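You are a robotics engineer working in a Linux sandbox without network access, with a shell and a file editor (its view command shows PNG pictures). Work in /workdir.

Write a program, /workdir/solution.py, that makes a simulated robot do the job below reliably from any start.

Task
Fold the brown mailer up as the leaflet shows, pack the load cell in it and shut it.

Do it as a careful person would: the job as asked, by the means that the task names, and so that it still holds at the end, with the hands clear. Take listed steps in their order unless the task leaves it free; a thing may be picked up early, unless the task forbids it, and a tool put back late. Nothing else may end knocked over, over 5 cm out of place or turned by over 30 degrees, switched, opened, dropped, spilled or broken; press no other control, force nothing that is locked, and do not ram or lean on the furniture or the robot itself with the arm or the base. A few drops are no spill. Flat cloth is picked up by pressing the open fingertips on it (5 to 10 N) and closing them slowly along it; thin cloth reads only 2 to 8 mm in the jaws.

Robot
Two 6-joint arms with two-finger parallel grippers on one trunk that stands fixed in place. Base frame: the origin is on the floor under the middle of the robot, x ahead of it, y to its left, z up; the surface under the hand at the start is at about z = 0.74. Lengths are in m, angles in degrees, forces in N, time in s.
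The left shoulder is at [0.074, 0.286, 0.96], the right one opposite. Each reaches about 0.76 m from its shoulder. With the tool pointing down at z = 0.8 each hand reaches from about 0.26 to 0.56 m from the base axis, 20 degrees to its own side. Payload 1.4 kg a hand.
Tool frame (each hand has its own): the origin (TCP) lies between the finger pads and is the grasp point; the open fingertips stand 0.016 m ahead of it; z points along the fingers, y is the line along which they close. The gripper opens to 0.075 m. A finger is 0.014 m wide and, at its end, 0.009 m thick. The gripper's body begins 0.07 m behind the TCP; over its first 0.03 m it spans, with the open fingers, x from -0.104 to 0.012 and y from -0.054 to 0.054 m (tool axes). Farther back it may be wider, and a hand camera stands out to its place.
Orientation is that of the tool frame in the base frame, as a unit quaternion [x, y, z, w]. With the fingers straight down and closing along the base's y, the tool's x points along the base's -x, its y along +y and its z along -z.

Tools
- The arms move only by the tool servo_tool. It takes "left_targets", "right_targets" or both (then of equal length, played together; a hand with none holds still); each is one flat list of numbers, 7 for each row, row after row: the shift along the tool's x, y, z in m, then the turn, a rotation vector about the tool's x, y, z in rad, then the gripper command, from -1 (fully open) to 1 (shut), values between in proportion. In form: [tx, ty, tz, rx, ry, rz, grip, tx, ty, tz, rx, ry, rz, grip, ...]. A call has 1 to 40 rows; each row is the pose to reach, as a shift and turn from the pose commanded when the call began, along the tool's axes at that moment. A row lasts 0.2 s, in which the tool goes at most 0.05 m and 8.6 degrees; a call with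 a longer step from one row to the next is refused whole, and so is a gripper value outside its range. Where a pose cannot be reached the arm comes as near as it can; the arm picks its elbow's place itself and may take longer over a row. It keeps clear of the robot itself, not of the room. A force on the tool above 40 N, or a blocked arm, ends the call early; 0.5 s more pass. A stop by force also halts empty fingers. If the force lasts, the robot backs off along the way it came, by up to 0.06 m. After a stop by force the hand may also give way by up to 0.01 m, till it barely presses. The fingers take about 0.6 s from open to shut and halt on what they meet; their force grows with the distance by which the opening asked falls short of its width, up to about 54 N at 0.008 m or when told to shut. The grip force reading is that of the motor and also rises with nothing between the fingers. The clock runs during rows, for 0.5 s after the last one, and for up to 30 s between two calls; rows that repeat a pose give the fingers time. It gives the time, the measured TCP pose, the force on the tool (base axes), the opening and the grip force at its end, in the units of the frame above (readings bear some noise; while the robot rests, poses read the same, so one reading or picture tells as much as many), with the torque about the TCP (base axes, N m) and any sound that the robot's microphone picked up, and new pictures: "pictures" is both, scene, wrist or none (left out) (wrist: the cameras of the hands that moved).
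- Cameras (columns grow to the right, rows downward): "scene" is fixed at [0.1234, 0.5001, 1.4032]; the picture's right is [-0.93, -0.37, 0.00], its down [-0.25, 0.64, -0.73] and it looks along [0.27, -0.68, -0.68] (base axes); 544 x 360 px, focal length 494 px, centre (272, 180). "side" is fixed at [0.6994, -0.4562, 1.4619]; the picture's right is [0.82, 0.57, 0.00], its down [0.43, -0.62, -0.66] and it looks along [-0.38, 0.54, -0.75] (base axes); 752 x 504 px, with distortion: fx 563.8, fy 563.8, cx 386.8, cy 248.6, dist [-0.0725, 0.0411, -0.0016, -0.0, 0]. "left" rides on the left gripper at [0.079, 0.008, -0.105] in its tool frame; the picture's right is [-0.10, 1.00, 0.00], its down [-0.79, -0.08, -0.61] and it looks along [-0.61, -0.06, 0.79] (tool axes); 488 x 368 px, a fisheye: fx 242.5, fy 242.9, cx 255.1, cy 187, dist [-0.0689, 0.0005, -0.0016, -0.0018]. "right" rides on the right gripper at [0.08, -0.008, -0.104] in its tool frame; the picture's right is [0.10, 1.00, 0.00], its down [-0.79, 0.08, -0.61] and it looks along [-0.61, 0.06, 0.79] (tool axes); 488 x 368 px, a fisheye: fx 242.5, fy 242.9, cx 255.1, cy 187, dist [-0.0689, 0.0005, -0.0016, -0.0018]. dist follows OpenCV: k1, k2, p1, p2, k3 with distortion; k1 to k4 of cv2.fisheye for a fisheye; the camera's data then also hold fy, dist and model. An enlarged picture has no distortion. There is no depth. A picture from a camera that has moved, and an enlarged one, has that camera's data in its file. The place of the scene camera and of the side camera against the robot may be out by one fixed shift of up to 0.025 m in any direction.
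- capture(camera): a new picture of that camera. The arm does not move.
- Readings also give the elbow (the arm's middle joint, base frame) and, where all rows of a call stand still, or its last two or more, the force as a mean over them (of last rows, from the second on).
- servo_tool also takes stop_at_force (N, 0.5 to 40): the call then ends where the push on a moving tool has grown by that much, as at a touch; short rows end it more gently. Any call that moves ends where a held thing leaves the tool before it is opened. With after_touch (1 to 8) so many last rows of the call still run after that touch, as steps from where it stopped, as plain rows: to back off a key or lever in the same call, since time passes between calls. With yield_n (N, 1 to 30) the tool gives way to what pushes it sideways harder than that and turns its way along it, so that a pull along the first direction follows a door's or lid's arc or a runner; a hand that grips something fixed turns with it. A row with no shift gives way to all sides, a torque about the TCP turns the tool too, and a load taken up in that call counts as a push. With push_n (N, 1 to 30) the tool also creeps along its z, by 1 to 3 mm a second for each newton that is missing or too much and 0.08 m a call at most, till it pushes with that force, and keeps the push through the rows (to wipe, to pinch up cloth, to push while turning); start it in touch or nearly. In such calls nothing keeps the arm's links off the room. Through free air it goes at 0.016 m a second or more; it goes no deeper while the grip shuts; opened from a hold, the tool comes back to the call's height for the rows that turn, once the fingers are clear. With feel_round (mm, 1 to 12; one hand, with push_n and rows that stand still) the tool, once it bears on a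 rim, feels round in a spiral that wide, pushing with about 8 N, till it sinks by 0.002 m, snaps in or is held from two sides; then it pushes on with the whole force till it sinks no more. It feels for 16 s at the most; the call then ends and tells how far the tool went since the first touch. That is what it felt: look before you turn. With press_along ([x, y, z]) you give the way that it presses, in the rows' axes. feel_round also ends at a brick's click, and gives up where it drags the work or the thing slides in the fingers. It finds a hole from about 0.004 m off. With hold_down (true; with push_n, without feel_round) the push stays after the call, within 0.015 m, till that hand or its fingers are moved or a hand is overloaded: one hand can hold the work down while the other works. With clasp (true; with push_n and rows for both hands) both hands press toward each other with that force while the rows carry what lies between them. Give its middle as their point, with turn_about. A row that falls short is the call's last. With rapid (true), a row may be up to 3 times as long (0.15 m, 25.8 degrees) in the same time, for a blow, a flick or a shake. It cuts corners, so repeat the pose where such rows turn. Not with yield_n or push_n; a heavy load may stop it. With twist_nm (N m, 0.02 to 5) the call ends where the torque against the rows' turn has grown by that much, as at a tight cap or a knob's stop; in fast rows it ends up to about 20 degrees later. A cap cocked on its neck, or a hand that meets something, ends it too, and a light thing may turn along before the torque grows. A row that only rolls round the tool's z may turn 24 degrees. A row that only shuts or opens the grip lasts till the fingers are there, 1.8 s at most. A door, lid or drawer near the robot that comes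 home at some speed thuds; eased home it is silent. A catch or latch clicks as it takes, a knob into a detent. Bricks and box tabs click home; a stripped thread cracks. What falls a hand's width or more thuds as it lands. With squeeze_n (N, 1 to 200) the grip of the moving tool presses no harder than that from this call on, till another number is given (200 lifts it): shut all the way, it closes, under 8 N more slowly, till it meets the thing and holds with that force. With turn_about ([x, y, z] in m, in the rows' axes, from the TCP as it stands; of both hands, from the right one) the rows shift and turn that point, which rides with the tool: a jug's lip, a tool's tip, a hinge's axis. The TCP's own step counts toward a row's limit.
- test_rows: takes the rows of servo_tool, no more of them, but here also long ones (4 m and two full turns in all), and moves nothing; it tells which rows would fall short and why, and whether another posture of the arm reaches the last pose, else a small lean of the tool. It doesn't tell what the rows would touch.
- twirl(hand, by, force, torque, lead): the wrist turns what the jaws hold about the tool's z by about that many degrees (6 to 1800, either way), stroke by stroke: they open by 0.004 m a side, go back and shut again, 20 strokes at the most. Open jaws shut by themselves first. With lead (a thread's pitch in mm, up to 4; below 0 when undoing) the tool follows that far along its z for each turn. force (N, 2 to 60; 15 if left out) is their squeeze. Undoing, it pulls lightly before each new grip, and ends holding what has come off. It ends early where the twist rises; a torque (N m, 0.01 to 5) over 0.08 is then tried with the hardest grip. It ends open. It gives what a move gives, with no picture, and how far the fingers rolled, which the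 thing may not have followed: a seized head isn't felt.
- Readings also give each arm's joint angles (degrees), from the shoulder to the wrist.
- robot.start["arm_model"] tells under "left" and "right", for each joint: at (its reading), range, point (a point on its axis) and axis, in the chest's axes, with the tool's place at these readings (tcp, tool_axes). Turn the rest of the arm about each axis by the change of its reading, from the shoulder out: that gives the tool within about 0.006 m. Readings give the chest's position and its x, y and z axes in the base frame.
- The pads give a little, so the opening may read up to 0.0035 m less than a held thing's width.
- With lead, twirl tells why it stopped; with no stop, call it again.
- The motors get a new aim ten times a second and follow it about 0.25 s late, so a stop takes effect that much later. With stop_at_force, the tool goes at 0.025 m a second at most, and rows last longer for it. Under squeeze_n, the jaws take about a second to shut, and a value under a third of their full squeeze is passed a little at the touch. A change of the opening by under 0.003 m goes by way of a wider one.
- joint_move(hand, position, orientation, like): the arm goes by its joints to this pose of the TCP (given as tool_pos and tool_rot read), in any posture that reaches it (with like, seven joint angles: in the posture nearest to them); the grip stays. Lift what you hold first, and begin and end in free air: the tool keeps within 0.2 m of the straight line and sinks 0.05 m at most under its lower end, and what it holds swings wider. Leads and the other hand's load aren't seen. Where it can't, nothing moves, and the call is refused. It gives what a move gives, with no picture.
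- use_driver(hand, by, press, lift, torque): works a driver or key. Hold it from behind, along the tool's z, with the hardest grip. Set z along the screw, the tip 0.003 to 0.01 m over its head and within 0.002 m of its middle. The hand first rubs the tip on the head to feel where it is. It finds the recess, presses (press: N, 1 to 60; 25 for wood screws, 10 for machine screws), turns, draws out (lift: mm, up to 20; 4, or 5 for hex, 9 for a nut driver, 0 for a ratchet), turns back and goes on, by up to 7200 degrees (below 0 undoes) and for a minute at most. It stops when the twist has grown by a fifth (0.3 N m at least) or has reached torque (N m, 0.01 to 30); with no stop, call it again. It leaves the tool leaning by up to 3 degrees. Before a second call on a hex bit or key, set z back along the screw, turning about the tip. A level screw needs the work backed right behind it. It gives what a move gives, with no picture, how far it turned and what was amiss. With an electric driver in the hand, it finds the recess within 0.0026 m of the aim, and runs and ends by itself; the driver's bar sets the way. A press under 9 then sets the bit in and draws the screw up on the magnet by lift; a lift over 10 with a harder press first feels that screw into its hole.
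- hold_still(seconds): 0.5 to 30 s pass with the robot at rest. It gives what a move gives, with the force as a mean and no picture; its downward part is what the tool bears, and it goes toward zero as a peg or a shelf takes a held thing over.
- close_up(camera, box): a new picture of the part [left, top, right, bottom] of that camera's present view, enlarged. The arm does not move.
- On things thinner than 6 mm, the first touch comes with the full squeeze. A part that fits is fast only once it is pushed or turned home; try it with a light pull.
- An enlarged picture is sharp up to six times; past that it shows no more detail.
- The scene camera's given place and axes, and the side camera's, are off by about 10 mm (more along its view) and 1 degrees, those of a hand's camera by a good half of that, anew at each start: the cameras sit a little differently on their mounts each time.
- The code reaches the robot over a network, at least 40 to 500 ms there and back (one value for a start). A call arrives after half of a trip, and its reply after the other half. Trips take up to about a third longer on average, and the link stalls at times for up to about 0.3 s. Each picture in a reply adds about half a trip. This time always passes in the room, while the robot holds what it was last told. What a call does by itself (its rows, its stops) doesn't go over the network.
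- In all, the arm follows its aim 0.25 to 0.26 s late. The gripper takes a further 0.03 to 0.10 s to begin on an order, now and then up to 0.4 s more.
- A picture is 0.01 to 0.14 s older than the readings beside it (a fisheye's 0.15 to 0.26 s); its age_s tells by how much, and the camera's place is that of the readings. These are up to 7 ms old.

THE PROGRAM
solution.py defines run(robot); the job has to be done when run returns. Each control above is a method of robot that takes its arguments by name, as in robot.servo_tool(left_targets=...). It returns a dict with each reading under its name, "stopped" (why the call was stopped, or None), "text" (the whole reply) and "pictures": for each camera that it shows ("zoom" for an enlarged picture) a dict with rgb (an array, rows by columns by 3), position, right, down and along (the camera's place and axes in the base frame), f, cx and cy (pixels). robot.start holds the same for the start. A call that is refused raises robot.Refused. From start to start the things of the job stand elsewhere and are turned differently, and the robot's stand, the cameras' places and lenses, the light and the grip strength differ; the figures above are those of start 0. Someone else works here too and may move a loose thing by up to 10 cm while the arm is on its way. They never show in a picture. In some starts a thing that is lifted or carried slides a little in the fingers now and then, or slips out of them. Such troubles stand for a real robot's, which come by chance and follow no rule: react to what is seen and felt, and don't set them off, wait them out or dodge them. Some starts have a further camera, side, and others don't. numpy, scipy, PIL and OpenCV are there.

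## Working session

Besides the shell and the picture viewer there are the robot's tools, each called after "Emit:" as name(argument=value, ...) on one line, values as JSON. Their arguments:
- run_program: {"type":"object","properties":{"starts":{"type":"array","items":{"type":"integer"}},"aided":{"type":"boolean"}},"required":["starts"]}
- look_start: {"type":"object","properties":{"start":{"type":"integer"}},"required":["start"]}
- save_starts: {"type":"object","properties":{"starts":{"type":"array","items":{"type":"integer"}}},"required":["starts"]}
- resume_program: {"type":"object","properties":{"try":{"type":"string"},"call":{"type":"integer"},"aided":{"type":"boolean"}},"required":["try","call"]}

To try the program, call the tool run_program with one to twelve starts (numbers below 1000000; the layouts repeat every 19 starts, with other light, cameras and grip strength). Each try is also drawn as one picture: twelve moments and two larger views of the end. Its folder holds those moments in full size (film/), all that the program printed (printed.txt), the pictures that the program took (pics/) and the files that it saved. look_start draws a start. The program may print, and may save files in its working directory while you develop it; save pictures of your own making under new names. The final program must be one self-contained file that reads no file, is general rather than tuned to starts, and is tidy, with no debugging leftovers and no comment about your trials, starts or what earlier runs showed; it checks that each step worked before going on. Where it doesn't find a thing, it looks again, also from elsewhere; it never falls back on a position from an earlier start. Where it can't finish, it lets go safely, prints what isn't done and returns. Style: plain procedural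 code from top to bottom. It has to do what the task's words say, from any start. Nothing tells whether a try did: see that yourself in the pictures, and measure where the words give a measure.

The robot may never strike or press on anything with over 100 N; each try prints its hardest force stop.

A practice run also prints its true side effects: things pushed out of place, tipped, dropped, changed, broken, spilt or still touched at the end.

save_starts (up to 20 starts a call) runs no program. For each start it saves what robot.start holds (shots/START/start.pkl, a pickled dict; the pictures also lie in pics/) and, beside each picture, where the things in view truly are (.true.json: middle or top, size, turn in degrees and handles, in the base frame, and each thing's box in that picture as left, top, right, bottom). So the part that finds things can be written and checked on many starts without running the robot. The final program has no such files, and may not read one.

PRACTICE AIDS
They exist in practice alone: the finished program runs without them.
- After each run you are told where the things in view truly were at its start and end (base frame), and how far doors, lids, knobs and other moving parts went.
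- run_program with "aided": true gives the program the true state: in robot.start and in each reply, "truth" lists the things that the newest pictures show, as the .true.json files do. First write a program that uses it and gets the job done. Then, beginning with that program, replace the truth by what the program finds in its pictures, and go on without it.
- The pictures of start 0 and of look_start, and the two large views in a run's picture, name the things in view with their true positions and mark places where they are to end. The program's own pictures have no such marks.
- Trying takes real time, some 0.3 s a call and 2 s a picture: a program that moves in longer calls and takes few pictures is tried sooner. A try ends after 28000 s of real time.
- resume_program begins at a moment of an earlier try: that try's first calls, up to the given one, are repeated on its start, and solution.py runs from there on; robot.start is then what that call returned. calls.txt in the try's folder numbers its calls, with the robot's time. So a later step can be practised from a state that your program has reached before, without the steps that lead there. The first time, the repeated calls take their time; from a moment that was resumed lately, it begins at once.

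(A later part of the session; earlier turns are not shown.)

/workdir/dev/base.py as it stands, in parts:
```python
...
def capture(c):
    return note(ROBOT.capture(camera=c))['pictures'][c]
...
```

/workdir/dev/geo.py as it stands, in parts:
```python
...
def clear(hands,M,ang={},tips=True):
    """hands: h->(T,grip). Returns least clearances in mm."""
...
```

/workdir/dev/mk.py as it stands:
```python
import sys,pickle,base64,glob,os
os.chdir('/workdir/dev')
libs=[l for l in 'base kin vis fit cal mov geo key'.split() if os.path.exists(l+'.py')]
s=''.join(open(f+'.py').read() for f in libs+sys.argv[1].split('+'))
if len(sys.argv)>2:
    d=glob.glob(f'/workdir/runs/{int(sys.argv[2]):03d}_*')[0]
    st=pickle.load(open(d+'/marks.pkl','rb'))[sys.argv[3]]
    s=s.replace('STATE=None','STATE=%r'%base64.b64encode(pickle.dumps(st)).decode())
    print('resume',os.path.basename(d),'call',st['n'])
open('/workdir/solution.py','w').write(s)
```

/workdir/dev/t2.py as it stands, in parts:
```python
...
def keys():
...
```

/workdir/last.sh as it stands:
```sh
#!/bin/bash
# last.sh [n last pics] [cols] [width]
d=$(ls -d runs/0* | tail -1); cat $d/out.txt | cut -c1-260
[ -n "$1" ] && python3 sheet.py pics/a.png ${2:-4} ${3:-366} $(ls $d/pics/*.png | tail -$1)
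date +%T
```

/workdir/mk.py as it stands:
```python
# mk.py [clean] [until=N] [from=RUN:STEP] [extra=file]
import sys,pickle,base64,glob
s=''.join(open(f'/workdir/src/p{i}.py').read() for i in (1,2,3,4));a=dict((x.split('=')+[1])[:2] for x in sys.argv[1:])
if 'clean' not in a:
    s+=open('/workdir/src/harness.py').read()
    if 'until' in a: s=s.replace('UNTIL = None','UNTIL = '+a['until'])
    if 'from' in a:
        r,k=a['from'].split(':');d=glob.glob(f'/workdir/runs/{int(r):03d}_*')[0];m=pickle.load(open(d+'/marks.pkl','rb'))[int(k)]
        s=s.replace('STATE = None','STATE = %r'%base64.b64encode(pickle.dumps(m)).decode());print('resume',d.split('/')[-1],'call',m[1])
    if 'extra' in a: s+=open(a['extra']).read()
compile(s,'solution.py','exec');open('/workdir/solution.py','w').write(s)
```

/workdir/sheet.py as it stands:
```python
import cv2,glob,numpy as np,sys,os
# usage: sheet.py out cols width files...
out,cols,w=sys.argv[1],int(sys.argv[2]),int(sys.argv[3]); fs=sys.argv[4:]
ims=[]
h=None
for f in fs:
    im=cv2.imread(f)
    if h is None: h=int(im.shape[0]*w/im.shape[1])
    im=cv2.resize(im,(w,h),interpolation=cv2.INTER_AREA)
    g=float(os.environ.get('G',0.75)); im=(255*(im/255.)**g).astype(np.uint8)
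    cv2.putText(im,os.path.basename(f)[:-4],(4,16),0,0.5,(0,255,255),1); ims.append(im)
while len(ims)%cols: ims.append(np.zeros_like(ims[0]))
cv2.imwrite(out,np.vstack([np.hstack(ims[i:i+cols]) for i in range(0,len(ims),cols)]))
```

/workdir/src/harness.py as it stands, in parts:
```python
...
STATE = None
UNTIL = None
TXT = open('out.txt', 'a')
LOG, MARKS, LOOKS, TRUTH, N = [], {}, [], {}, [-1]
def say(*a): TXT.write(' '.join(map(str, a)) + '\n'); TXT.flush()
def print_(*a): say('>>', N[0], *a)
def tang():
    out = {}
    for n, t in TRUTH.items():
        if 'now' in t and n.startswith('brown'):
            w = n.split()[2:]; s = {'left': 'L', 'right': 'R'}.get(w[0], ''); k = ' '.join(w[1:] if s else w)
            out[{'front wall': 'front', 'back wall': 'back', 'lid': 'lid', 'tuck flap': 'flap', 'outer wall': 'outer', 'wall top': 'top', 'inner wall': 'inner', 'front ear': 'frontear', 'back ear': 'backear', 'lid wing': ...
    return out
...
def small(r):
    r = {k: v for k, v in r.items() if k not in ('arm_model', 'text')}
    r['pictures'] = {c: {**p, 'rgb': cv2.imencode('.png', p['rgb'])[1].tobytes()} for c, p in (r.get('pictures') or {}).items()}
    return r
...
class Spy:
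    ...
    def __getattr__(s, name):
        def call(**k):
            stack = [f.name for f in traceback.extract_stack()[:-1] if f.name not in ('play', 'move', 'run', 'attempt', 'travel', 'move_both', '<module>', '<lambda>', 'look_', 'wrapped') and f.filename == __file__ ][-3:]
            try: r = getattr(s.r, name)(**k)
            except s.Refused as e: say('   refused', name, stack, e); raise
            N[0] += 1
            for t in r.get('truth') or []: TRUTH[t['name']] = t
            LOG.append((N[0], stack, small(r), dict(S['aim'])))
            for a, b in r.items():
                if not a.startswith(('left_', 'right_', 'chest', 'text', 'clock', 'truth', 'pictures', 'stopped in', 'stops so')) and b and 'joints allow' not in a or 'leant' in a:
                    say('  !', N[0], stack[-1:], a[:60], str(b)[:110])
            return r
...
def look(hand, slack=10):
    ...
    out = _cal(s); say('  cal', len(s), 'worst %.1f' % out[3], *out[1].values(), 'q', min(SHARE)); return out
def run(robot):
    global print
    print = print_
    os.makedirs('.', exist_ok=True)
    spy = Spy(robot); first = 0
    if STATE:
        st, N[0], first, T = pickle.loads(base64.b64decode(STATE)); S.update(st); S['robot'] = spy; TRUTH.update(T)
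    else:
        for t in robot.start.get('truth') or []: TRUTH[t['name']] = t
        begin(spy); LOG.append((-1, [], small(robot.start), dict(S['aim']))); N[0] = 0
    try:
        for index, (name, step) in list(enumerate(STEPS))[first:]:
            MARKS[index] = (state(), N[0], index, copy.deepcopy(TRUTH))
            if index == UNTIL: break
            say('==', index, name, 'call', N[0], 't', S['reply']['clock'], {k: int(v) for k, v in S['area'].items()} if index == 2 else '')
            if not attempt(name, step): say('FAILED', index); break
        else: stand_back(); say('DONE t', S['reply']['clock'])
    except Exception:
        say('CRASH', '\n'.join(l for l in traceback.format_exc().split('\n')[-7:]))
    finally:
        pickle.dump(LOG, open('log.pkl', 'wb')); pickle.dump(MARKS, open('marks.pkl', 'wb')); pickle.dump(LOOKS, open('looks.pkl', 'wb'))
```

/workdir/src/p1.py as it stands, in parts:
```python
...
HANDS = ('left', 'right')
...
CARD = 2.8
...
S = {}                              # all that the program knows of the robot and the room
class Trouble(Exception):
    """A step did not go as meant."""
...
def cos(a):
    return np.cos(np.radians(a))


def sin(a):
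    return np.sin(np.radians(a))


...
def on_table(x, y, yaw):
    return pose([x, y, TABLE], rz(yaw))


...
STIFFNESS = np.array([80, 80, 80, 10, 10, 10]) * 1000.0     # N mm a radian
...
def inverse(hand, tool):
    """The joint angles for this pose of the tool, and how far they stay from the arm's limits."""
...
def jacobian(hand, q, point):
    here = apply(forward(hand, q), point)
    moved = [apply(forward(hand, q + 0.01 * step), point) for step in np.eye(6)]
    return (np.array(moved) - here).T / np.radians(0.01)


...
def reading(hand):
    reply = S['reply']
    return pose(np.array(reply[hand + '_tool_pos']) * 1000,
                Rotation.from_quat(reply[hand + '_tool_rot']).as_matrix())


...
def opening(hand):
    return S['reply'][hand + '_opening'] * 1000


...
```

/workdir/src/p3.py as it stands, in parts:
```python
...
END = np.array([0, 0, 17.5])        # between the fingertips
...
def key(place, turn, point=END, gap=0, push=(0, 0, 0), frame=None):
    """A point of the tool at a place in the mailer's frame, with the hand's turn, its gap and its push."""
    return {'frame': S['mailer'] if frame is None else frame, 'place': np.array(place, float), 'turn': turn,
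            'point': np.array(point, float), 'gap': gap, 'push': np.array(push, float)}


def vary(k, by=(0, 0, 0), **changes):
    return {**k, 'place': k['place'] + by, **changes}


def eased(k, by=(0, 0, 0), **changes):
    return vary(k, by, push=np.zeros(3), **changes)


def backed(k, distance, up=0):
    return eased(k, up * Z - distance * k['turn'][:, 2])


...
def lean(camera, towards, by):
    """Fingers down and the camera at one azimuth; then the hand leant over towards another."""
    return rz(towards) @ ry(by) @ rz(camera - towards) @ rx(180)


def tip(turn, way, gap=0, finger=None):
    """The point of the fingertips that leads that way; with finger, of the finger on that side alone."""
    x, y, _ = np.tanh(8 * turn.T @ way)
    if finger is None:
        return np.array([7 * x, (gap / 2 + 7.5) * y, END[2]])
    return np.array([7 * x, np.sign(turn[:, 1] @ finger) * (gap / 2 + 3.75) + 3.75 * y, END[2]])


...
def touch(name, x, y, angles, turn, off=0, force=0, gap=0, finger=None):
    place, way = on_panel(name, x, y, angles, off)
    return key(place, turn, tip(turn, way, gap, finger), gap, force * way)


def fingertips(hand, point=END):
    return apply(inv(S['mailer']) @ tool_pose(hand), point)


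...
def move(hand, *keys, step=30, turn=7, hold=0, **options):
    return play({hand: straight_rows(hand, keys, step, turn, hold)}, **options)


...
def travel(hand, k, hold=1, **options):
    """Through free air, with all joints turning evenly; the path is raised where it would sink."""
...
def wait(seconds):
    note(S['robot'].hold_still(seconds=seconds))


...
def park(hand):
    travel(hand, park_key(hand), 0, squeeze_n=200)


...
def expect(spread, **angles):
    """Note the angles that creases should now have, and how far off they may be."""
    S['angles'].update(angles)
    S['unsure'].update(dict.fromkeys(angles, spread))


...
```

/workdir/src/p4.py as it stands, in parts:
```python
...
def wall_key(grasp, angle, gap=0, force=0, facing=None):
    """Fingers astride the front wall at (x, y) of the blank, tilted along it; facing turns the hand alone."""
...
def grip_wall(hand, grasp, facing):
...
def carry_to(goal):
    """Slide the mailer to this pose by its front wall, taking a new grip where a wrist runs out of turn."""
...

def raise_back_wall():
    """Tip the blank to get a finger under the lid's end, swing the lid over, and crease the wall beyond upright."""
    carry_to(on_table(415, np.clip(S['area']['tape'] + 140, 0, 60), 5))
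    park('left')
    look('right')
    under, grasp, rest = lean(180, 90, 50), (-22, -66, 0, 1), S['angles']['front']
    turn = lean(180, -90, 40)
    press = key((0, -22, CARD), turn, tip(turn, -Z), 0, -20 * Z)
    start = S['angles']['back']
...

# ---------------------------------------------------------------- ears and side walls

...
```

View /workdir/runs/065_start10/film.png

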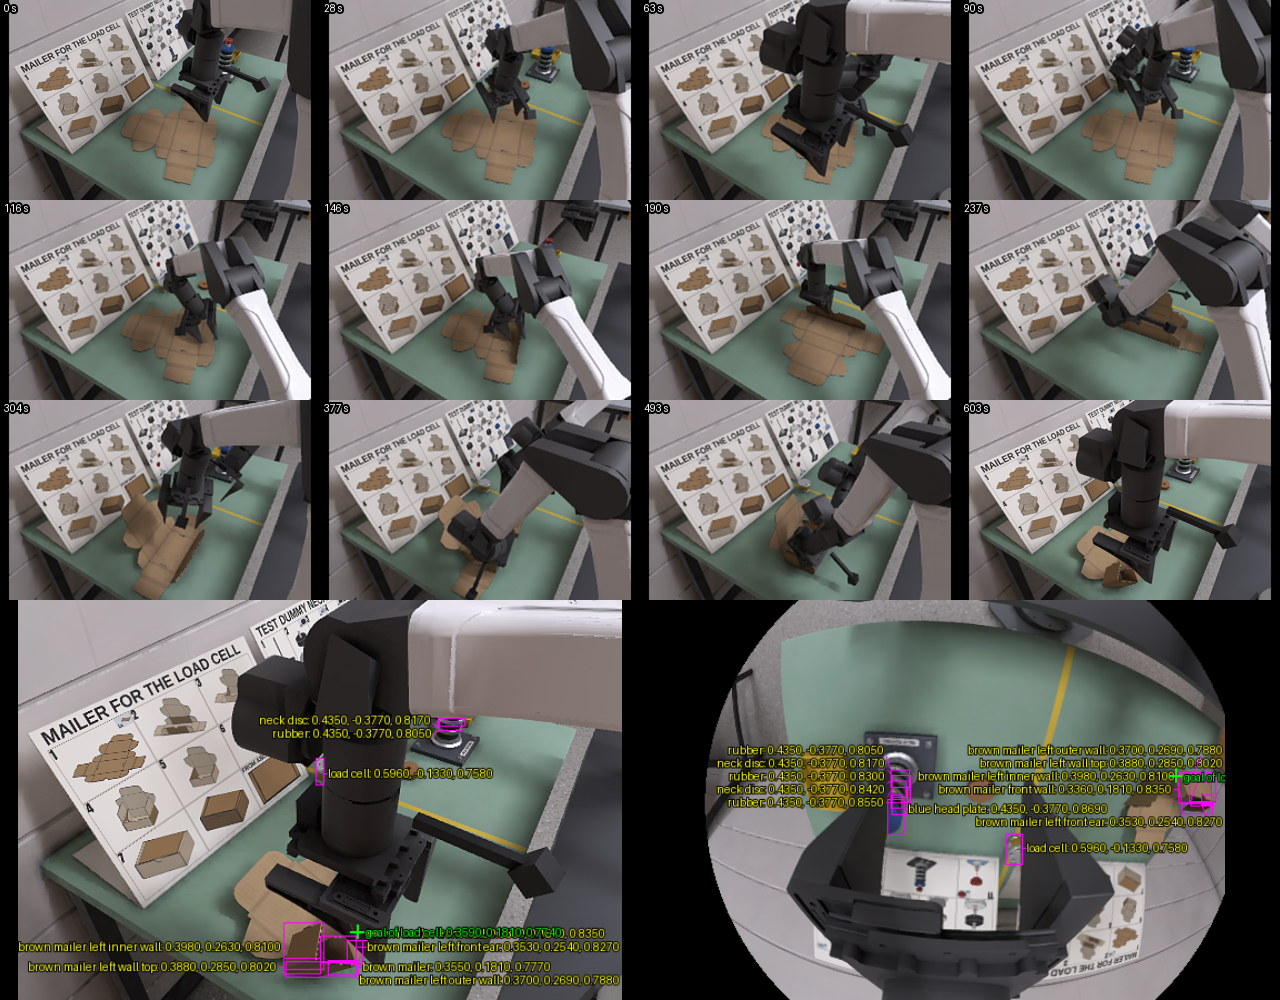

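```bash
cd /workdir; sed -n 80,104p runs/065_start10/calls.txt | cut -c1-150; ls runs/065_start10 | tr '\n' ' '; python3 sheet.py pics/a.png 3 488 runs/065_start10/look{103,130,159,169,189,195}.jpg
```

```text
80 196.0 s servo_tool
81 200.2 s servo_tool
82 204.1 s servo_tool
83 207.8 s servo_tool
84 209.0 s servo_tool
85 212.3 s servo_tool
86 213.5 s servo_tool
87 215.3 s servo_tool
88 217.0 s servo_tool
89 219.6 s servo_tool
90 221.0 s servo_tool
91 222.8 s servo_tool
92 223.9 s servo_tool
93 225.1 s servo_tool
94 226.4 s servo_tool
95 227.8 s servo_tool
96 231.9 s servo_tool
97 237.1 s servo_tool
98 243.0 s servo_tool
99 253.6 s hold_still
100 256.2 s servo_tool
101 258.9 s servo_tool
102 261.3 s servo_tool
103 265.2 s servo_tool
104 270.7 s servo_tool
calls.txt film film.png log.pkl look037.jpg look045.jpg look053.jpg look061.jpg look069.jpg look071.jpg look080.jpg look082.jpg look103.jpg look105.jpg look114.jpg look115.jpg look121.jpg look130.jpg look131.jpg look140.jpg look149.jpg look150.jpg look159.jpg look160.jpg look169.jpg look189.jpg look195.jpg looks.pkl marks.pkl out.txt pics printed.txt solution.py 
```

View /workdir/pics/a.png

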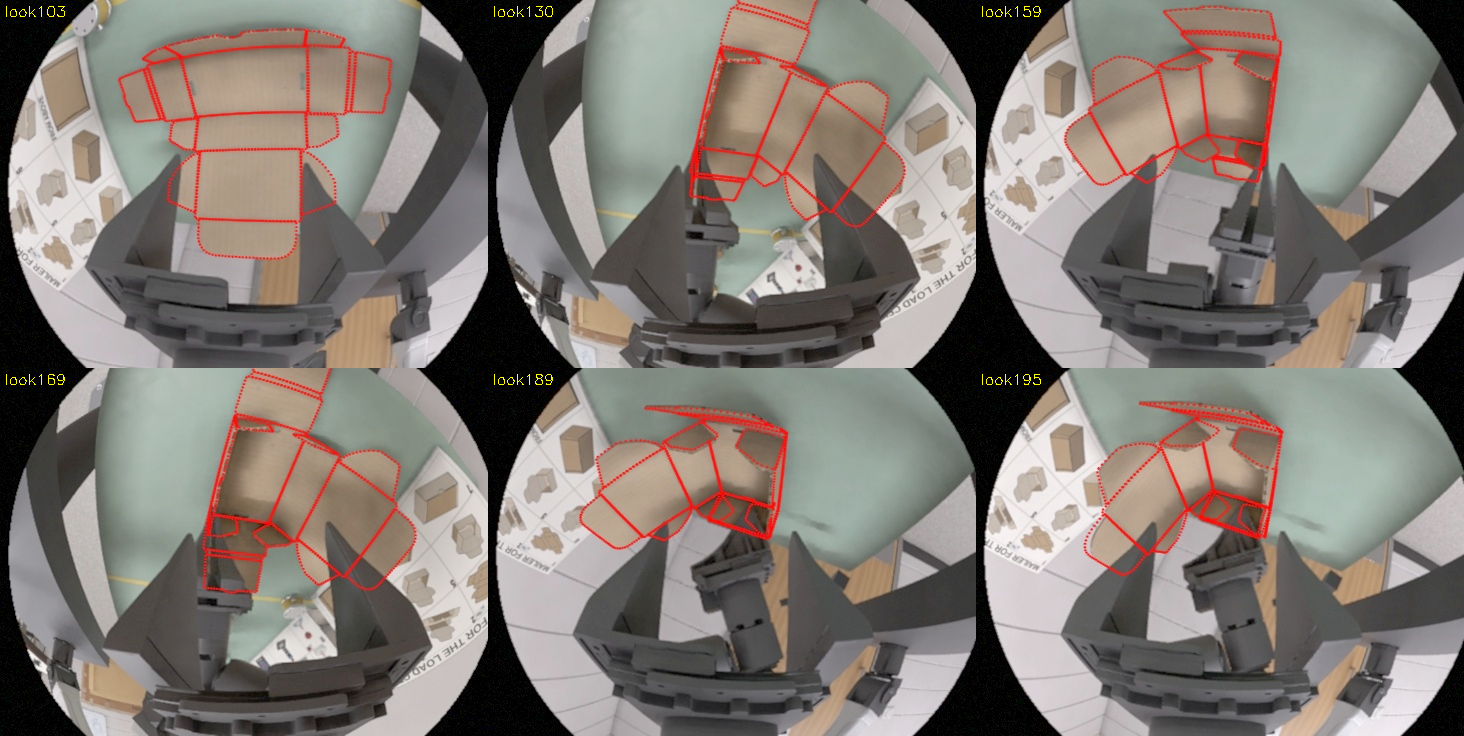

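```bash
cd /workdir; cat > lg.py <<'E'
# lg.py RUN a b : fingertips in the believed mailer frame, force from aim - reading
import sys,glob,pickle
for f in 'p1 p2 p3 p4'.split(): exec(open(f'/workdir/src/{f}.py').read())
np.set_printoptions(suppress=True,linewidth=200,precision=0)
d=glob.glob(f'/workdir/runs/{int(sys.argv[1]):03d}_*')[0];LOG=pickle.load(open(d+'/log.pkl','rb'));a,b=map(int,sys.argv[2:4])
last={}
for i,e in enumerate(LOG[:-1]):
    n,stack,r,aim=e[:4]
    if not a<=n<=b: continue
    if len(e)>4: S.update(e[4])
    else: S.update([l[3] for l in pickle.load(open(d+'/looks.pkl','rb')) if l[0]>n][0])
    S['reply']=r;out=[];aim=LOG[i+1][3]
    for h in HANDS:
        q=inverse(h,reading(h))[0];p=fingertips(h)
        tau=STIFFNESS*np.radians(inverse(h,aim[h])[0]-q);J=jacobian(h,q,END);W=np.diag(1/np.sqrt(STIFFNESS))
        F=S['mailer'][:3,:3].T@np.linalg.lstsq(W@J.T,W@tau,rcond=None)[0]
        if h not in last or norm(p-last[h][0])>.8 or abs(opening(h)-last[h][1])>.5: out.append(f'{h[0]} {p} g{opening(h):.1f} F{F}')
        last[h]=(p,opening(h))
    print(n,stack[-1:][0][:14] if stack else '',*out)
E
python3 lg.py 65 83 102
```

```text
83 raise_back_wal l [  0. 262.  92.] g0.0 F[ 0. -0. -1.] r [-25. -40. 133.] g74.5 F[ 0.  0. -1.]
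84 raise_back_wal l [  1. 262.  10.] g0.0 F[-0. -0. -0.]
85 grip_wall r [-23. -78. 116.] g29.9 F[ 0.  0. -1.]
86 grip_wall r [-20. -70.  60.] g29.9 F[-0.  1. -1.]
87 grip_wall r [-21. -56.  22.] g29.9 F[-0.  1. -1.]
88 pinch_shut r [-20. -53.  23.] g2.3 F[-0. -0. -1.]
89 raise_back_wal r [-22. -62.  14.] g2.3 F[-0.  0. -1.]
90 raise_back_wal l [  9. 208.   9.] g0.0 F[-0. -7. -2.] r [-19. -70.  14.] g2.3 F[ 0.  4. -3.]
91 raise_back_wal l [  8. 206.   9.] g0.0 F[-0. -6. -1.] r [-19. -66.  21.] g2.3 F[-0.  4. -2.]
92 raise_back_wal l [  5. 198.  10.] g0.0 F[-1. -2.  0.] r [-21. -61.  20.] g30.3 F[ 0.  1. -1.]
93 raise_back_wal r [-24. -85.  71.] g30.3 F[ 0. -0.  1.]
94 raise_back_wal r [  1. -28.  98.] g0.1 F[-0.  1. -0.]
95 raise_back_wal r [  2. -17.  36.] g0.1 F[-0.  1. -1.]
96 raise_back_wal r [ -1. -22.  -1.] g0.1 F[ -0.   1. -18.]
97 raise_back_wal l [ -0.  -3. 127.] g0.0 F[ 0. -2. -2.]
98 raise_back_wal l [-5. 15. 42.] g0.0 F[ 1. -2. -5.]
99 wait l [-3. 18. 39.] g0.0 F[ 1. -2. -4.]
100 raise_back_wal l [ -2. 158.  85.] g0.0 F[0. 1. 1.]
101 park l [-101.  296.  248.] g74.6 F[ 0. -0.  1.]
102 raise_back_wal r [ -2. -49. 122.] g0.1 F[ 0. -0.  1.]
```

```bash
cd /workdir; python3 lg.py 65 169 218; ls runs/065_start10/pics | tail -22 | tr '\n' ' '
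```

```text
169 snapshot l [-49. -33. 173.] g74.5 F[ 0.  0. -0.] r [ 33. -45.  37.] g2.4 F[-1.  0. -4.]
170 lift_side l [-211.   -4.  101.] g0.0 F[ 0.  0. -0.]
171 lift_side l [-203.   -4.   12.] g0.0 F[ 1.  0. -1.]
172 lift_side r [ 38. -44.  42.] g2.4 F[-1. -0. -3.]
173 lift_side l [-163.   -5.    9.] g0.0 F[0. 0. 0.]
174 lift_side l [-162.   -9.   19.] g0.0 F[-0. -0.  1.] r [ 32. -45.  37.] g2.4 F[-1.  0. -3.]
175 lift_side l [-95.  -6.  81.] g0.0 F[1. 0. 1.]
176 tuck_side l [-60.   4.  24.] g49.9 F[ 0.  1. -4.]
177 tuck_side l [-57.  -3.  14.] g38.4 F[ 0.  1. -2.]
178 tuck_side l [-68.  -2.  13.] g14.5 F[-0.  1. -1.] r [ 32. -44.  38.] g2.4 F[-1.  0. -4.]
179 set_aim l [-68.  -2.  13.] g13.4 F[-0.  1. -1.]
180 set_aim l [-67.  -1.  14.] g14.7 F[-0.  1. -1.]
181 tuck_side l [-69.  -1.  14.] g13.5 F[-0.  1. -1.]
182 set_aim
183 set_aim r [ 32. -43.  37.] g2.4 F[-1. -0. -3.]
184 tuck_side
185 tuck_side l [-70.  -1.  14.] g9.9 F[ 0.  1. -1.]
186 let_go r [ 31. -43.  38.] g2.4 F[-1.  0. -0.]
187 let_go l [-70.  -0.  14.] g8.3 F[ 0.  1. -1.] r [ 31. -43.  39.] g22.6 F[-0. -0. -0.]
188 let_go r [ 83. -45. 170.] g22.6 F[ 1. -0.  1.]
189 snapshot l [-70.  -4.  14.] g8.3 F[ 0.  1. -1.] r [ 97. -41. 124.] g74.9 F[ 1. -1.  1.]
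190 pull_back_wall r [128. 108. 135.] g74.9 F[-1.  0. -0.]
191 pull_back_wall r [ 41. 109. 116.] g74.9 F[-2.  1. -1.]
192 pull_back_wall r [ 40.  -8. 143.] g74.9 F[ 0. -2.  1.]
193 pull_back_wall r [ 37.  48. 148.] g74.9 F[-1.  1. -1.]
194 pull_back_wall r [126.  49. 163.] g74.4 F[ 1. -1.  1.]
195 snapshot l [-72.  -4.  14.] g8.3 F[ 0.  1. -1.] r [ 95. -35. 125.] g74.4 F[ 1. -1.  1.]
196 grip_wall r [ 68. -51. 123.] g30.1 F[-1.  0. -1.]
197 grip_wall r [ 53. -49.  69.] g30.1 F[-1.  0. -1.]
198 grip_wall r [ 32. -50.  38.] g30.1 F[-1.  0. -1.]
199 pinch_shut r [ 31. -48.  38.] g2.4 F[-1.  0. -1.]
200 hold_front r [ 32. -46.  37.] g2.1 F[-0.  0. -3.]
201 seat_tab l [-72.  -5.  13.] g8.4 F[ 0. -0. -5.]
202 seat_tab l [-70.  -6.  14.] g11.0 F[-0.  1. -6.] r [ 35. -45.  37.] g2.1 F[-2.  0. -4.]
203 seat_tab l [-72.  -6.  13.] g14.4 F[-0.  0. -5.]
204 seat_tab l [-73.  -7.  13.] g17.0 F[ 0.  0. -5.]
205 seat_tab l [-74.  -7.  13.] g20.3 F[ 0.  0. -5.]
206 seat_tab l [-71.  -5.  10.] g8.5 F[-0. -2.  1.] r [ 33. -47.  37.] g2.1 F[-1.  0. -4.]
207 let_go r [ 33. -46.  38.] g2.1 F[-1.  1. -1.]
208 let_go r [ 32. -46.  39.] g22.4 F[-1.  1. -1.]
209 let_go r [ 83. -45. 170.] g22.4 F[ 1. -0.  1.]
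210 seat_tab l [-72.  -7.  11.] g8.4 F[-0. -1.  2.]
211 seat_tab l [-71.  -5.  12.] g25.8 F[-0. -0.  1.]
212 seat_tab l [-73. -16.  60.] g25.8 F[ 0. -1.  2.]
213 seat_tab l [-112.  -34.  122.] g25.6 F[ 0. -1.  1.]
214 snapshot l [-67. -55. 155.] g74.8 F[ 0. -0. -0.]
215 snapshot l [-109.  -41.  127.] g74.8 F[ 0.  0. -0.]
216 snapshot l [ -2. -67. 165.] g74.8 F[0. 0. 0.]
217 stand_back
218 stand_back l [-14. -88. 217.] g74.8 F[-1. -1.  1.]
230_right.json 230_right.png 237_right.json 237_right.png 257_left.json 257_left.png 258_left.json 258_left.png 260_left.json 260_left.png 269_right.json 269_right.png 271_right.json 271_right.png 272_right.json 272_right.png 278_right.json 278_right.png 279_right.json 279_right.png 281_right.json 281_right.png 
```

```bash
cd /workdir; python3 - <<'E'
s=open('src/harness.py').read()
s=s.replace("LOG.append((N[0], stack, small(r), dict(S['aim'])))","LOG.append((N[0], stack, small(r), dict(S['aim']), {k: S.get(k) for k in ('mailer', 'offsets')}))")
s=s.replace("UNTIL = None\n","UNTIL = None\nTRACE = []\nCAM = 'scene'\n")
s=s.replace("def run(robot):","""_play = play
def play(paths, *a, **k):
    st = [f for f in traceback.extract_stack() if f.filename == __file__]
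    out = _play(paths, *a, **k)
    names = [f.name for f in st]
    hit = [f for f in st if f.name in TRACE or f.lineno in TRACE]
    if hit and names.count('play') == 1 and 'travel' not in names and 'look' not in names:
        TRUTH.clear(); r = S['robot'].capture(camera=CAM); t = TRUTH.get('brown mailer', {})
        cv2.imwrite(f'tr{N[0]:03d}.jpg', r['pictures'][CAM]['rgb'][..., ::-1])
        say(f'    {N[0]} {hit[-1].name}:{hit[-1].lineno}', *[f'{h[0]}{np.round(fingertips(h)).astype(int)} g{opening(h):.1f}' for h in paths], '|', *[f'{n}={v:.0f}' for n, v in tang().items() if abs(v) > 2], '|', np.int32(np.array(t.get('centre', [0])) * 1000), t.get('yaw'), t.get('tilt'))
    return out
def run(robot):""")
open('src/harness.py','w').write(s)
s=open('mk.py').read()
s=s.replace("    if 'from' in a:","    if 'trace' in a: s=s.replace('TRACE = []','TRACE = %r'%a['trace'].split(','))\n    if 'cam' in a: s=s.replace(\"CAM = 'scene'\",'CAM = %r'%a['cam'])\n    if 'from' in a:")
open('mk.py','w').write(s)
s=open('src/p4.py').read()
old=s[s.index("def raise_back_wall():"):s.index("# ---------------------------------------------------------------- ears and side walls")]
new='''def behind_lid(radius, angle):
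    return key((0, 44 + radius * cos(angle), radius * sin(angle)), lean(180, 90, 62), (0, -7.5, END[2]))


def get_under_lid():
    """Tip the blank up by its front wall, and put the left fingers under the lid's end."""
    under, grasp, rest = lean(180, 90, 50), (-22, -66, 0, 1), S['angles']['front']
    travel('left', key((0, 262, 90), under))
    move('left', key((0, 262, 12), under))
    grip_wall('right', grasp, rest + 8)
    move('right', wall_key(grasp, rest), vary(wall_key(grasp, 30), 18 * Z), turn=4, hold=2)
    move('left', key((0, 192, 14), under), step=20)
    k = wall_key(grasp, rest - 5)
    move('right', k, step=8, turn=4, hold=1)
    move('right', vary(k, gap=30), squeeze_n=200)
    move('right', backed(vary(k, gap=30), 45, 20))


def crease_back_wall():
    """While the right hand pins the base, swing the lid over and press the wall well beyond upright."""
    turn, start = lean(180, -90, 40), S['angles']['back']
    press = key((0, -22, CARD), turn, tip(turn, -Z), 0, -20 * Z)
    if start < 15:
        get_under_lid()
    else:
        travel('left', behind_lid(215, start - 8))
        move('left', behind_lid(190, start - 12), behind_lid(149, start - 12))
    travel('right', eased(press, (0, -10, 90)))
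    move('right', eased(press, 25 * Z), hold=1)
    move('right', eased(press), press, step=8, hold=1)
    swing = [behind_lid(150.5 - angle / 8, angle) for angle in (12, 25, 40, 55, 70, 85, 100, 112) if angle > start - 12]
    down = [behind_lid(*spot) for spot in ((139, 100), (140, 85), (138, 70), (120, 66), (90, 63), (60, 58), (42, 54))]
    over = [touch('back', 0, 86, {'back': angle}, lean(180, 90, by), force=force) for angle, by, force in
            ((70, 60, 2), (85, 55, 3), (100, 50, 3.5), (110, 45, 4), (120, 40, 4), (128, 35, 4))]
    move('left', *swing, step=15, hold=1)
    move('left', *down, *over, step=15, hold=1)
    wait(10)
    move('left', *[eased(k) for k in over[::-1]], backed(over[0], 110))
    park('left')
    move('right', eased(press), backed(press, 20, 40), backed(press, 50, 80))
    expect(10, front=S['angles']['front'], lid=2)
    expect(28, back=66)


def raise_back_wall():
    for _ in range(4):
        if S['angles']['back'] < 45:
            carry_to(on_table(415, np.clip(S['area']['tape'] + 140, 0, 60), 5))
            park('left')
            look('right')
        crease_back_wall()
        look('right')
        if S['angles']['back'] > 62:
            return
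    raise Trouble('the back wall does not stay up')


'''
s=s.replace(old,new)
open('src/p4.py','w').write(s)
E
python3 mk.py from=65:4 until=6 trace=get_under_lid,crease_back_wall cam=side; python3 -c "
import pickle;L=pickle.load(open('/workdir/runs/065_start10/log.pkl','rb'));print(L[0][2]['pictures'].keys())"
```

```text
resume 065_start10 call 69
dict_keys(['scene', 'right', 'left', 'side'])
```

Emit:
resume_program(try="065_start10", call=69, aided=true)

```text
start 10: the program ran to its end; ended at 398 s after 105 calls; force stops 1, the hardest at 40 N; side effects: none; picture: runs/066_start10/film.png
truly, at the start (base frame, m): brown mailer middle [0.4, 0.043, 0.741], turned -73.0 degrees; load cell middle [0.547, -0.141, 0.758], turned 27.0 degrees; brown mailer inside top [0.404, 0.044, 0.743], turned -73.0 degrees; brown mailer left front ear middle [0.31, 0.108, 0.741], turned to -0.0 degrees (shut 90.0, open 0.0); red cable nut middle [0.435, -0.377, 0.897], turned -90.0 degrees; brown mailer left outer wall middle [0.371, 0.137, 0.741], turned to -0.0 degrees (shut 90.0, open 0.0); cable bushing middle [0.435, -0.377, 0.881], turned -90.0 degrees; brown mailer left wall top middle [0.363, 0.163, 0.741], turned to -0.0 degrees (shut 90.0, open 0.0); brown mailer front wall middle [0.335, 0.023, 0.741], turned to 0.0 degrees (shut 90.0, open 0.0); blue head plate middle [0.435, -0.377, 0.869], turned -90.0 degrees; brown mailer left inner wall middle [0.355, 0.189, 0.741], turned to -0.0 degrees (shut 90.0, open 0.0); rubber middle [0.435, -0.377, 0.855], turned -90.0 degrees; neck disc middle [0.435, -0.377, 0.842], turned -90.0 degrees; brown mailer left back ear middle [0.438, 0.148, 0.741], turned to 0.0 degrees (shut 90.0, open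 0.0); rubber middle [0.435, -0.377, 0.83], turned -90.0 degrees; brown mailer back wall middle [0.466, 0.064, 0.741], turned to -0.0 degrees (shut 90.0, open 0.0)
truly, at the end (base frame, m): brown mailer middle [0.411, 0.12, 0.741], turned -87.0 degrees; load cell middle [0.595, -0.133, 0.758], turned 27.0 degrees; brown mailer inside top [0.415, 0.12, 0.743], turned -87.0 degrees; brown mailer tuck flap middle [0.513, 0.125, 0.885], turned to 0.6 degrees (shut 90.0, open 0.0); brown mailer left lid wing middle [0.486, 0.202, 0.827], turned to 0.5 degrees (shut 90.0, open 0.0); brown mailer lid middle [0.49, 0.123, 0.826], turned to -0.4 degrees (shut 90.0, open 0.0); brown mailer left front ear middle [0.35, 0.205, 0.76], turned to 0.0 degrees (shut 90.0, open 0.0); brown mailer front wall middle [0.353, 0.117, 0.761], turned to 52.9 degrees (shut 90.0, open 0.0); brown mailer left back ear middle [0.46, 0.211, 0.763], turned to 0.6 degrees (shut 90.0, open 0.0); brown mailer back wall middle [0.465, 0.122, 0.764], turned to 68.1 degrees (shut 90.0, open 0.0); brown mailer left outer wall middle [0.407, 0.218, 0.742], turned to 0.3 degrees (shut 90.0, open 0.0); brown mailer right lid wing middle [0.494, 0.044, 0.826], turned to 0.1 degrees (shut 90.0, open 0.0); brown mailer left wall top middle [0.405, 0.245, 0.742], turned to -0.0 degrees (shut 90.0, open 0.0); red cable nut middle [0.435, -0.377, 0.897], turned -90.0 degrees; cable bushing middle [0.435, -0.377, 0.881], turned -90.0 degrees; brown mailer left inner wall middle [0.404, 0.272, 0.742], turned to -0.0 degrees (shut 90.0, open 0.0)
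truly, parts that move: brown mailer left front ear turns from 90 (shut) to 0 (open) degrees: -0 at the start, -0 to -0 on the way, 0 at the end; brown mailer left outer wall turns from 90 (shut) to 0 (open) degrees: -0 at the start, -0 to 0.9 on the way, 0.3 at the end; brown mailer left wall top turns from 90 (shut) to 0 (open) degrees: -0 at the start, -0 to -0 on the way, -0 at the end; brown mailer front wall turns from 90 (shut) to 0 (open) degrees: 0 at the start, 0 to 95.6 on the way, 52.9 at the end; brown mailer left inner wall turns from 90 (shut) to 0 (open) degrees: -0 at the start, -0 to -0 on the way, -0 at the end; brown mailer left back ear turns from 90 (shut) to 0 (open) degrees: 0 at the start, 0 to 1 on the way, 0.6 at the end; brown mailer back wall turns from 90 (shut) to 0 (open) degrees: -0 at the start, -0.5 to 127.4 on the way, 68.1 at the end; brown mailer left lid wing turns from 90 (shut) to 0 (open) degrees: 0 at the start, 0 to 0.6 on the way, 0.5 at the end
```

```bash
cd /workdir; ./last.sh; d=$(ls -d runs/0* | tail -1); python3 sheet.py pics/a.png 4 376 $(ls $d/tr*.jpg | head -16)
```

```text
== 4 raise the back wall call 69 t 166.7 
  71 look l [429  32 -80] [  7.2 -13.7  -1.5] front=44/24 q 0.74
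  ! 72 ['grip_wall'] left hand out of reach, approached as far as the arm can row 4 (row 4: the arm would meet the robot's body; short by 0.012 m and 5.0 degrees)
>> 76 Trying to raise the back wall: the left hand missed the front wall.
  83 look l [424  34 -80] [  5.5 -12.5  -1.5] front=28/24 q 0.97
>> 87 Trying to raise the back wall: the left hand missed the front wall.
  94 look l [430  37 -82] [  5.7 -12.2  -1.9] front=27/26 q 0.97
  103 look l [410  22   4] [  5.9 -12.4  -2. ] front=33/52 q 0.95
  105 look r [409  23   4] [  5.3 -10.5  -1.6] front=52/52 q 0.99
  114 look r [413   7   6] [  5.3 -11.2  -1.2] front=52/52 q 0.99
  116 look r [413   7   6] [  5.4 -10.9  -1.2] front=52/52 q 0.99
    119 get_under_lid:1239 l[  0 261  14] g0.3 | front=52 | [408  18 742] 7.0 0
    122 get_under_lid:1240 r[-21 -72  57] g30.6 | front=52 | [408  18 742] 7.0 0
    124 get_under_lid:1240 r[-22 -57  21] g30.6 | front=52 | [408  18 742] 7.0 0
    126 get_under_lid:1240 r[-22 -54  22] g2.6 | front=59 | [409  21 742] 8.0 0
    128 get_under_lid:1241 r[-24 -63  30] g2.5 | front=38 | [405  21 764] 8.0 8
    130 get_under_lid:1242 l[  0 195  11] g0.3 | front=40 | [405  21 765] 8.0 9
    132 get_under_lid:1244 r[-23 -59  18] g2.5 | front=56 | [407  19 750] 8.0 10
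    134 get_under_lid:1245 r[-23 -58  17] g30.3 | front=52 | [407  20 750] 8.0 10
    136 get_under_lid:1246 r[-25 -88  66] g30.3 | front=52 | [407  20 750] 8.0 10
    139 crease_back_wall:1259 r[  0 -16  35] g0.0 | front=52 | [407  20 750] 8.0 10
    141 crease_back_wall:1260 r[ -1 -19   0] g0.0 | flap=2 front=47 lid=9 back=10 | [407  20 741] 8.0 0
    143 crease_back_wall:1265 l[  0  -3 126] g0.3 | front=47 lid=10 back=105 | [407  20 741] 8.0 0
    145 crease_back_wall:1266 l[-1 21 35] g0.3 | back=127 front=47 lid=-2 | [407  20 741] 8.0 0
    148 crease_back_wall:1268 l[ -2 158  85] g0.3 | front=47 back=73 | [407  20 741] 8.0 0
    151 crease_back_wall:1270 r[ -3 -46 120] g0.0 | front=47 back=73 | [406  20 741] 8.0 0
  152 look r [412  10   6] [  6.2 -10.3  -1.8] front=46/47 back=75/73 lid=-4/-1 q 0.94
== 5 turn the mailer to face the robot call 152 t 337.9 
  154 look r [412  10   6] [  5.7 -10.   -1.8] front=46/47 back=74/73 q 0.94
  163 look r [435 101 -73] [  8.7 -10.   -1.8] front=52/53 back=70/68 q 0.95
  165 look l [434  99 -73] [  7.9 -11.8  -2.3] front=53/53 back=70/68 q 0.95
  174 look l [420 110 -89] [ 8.9 -9.7 -1.9] front=53/53 back=70/68 q 0.93
13:09:12
```

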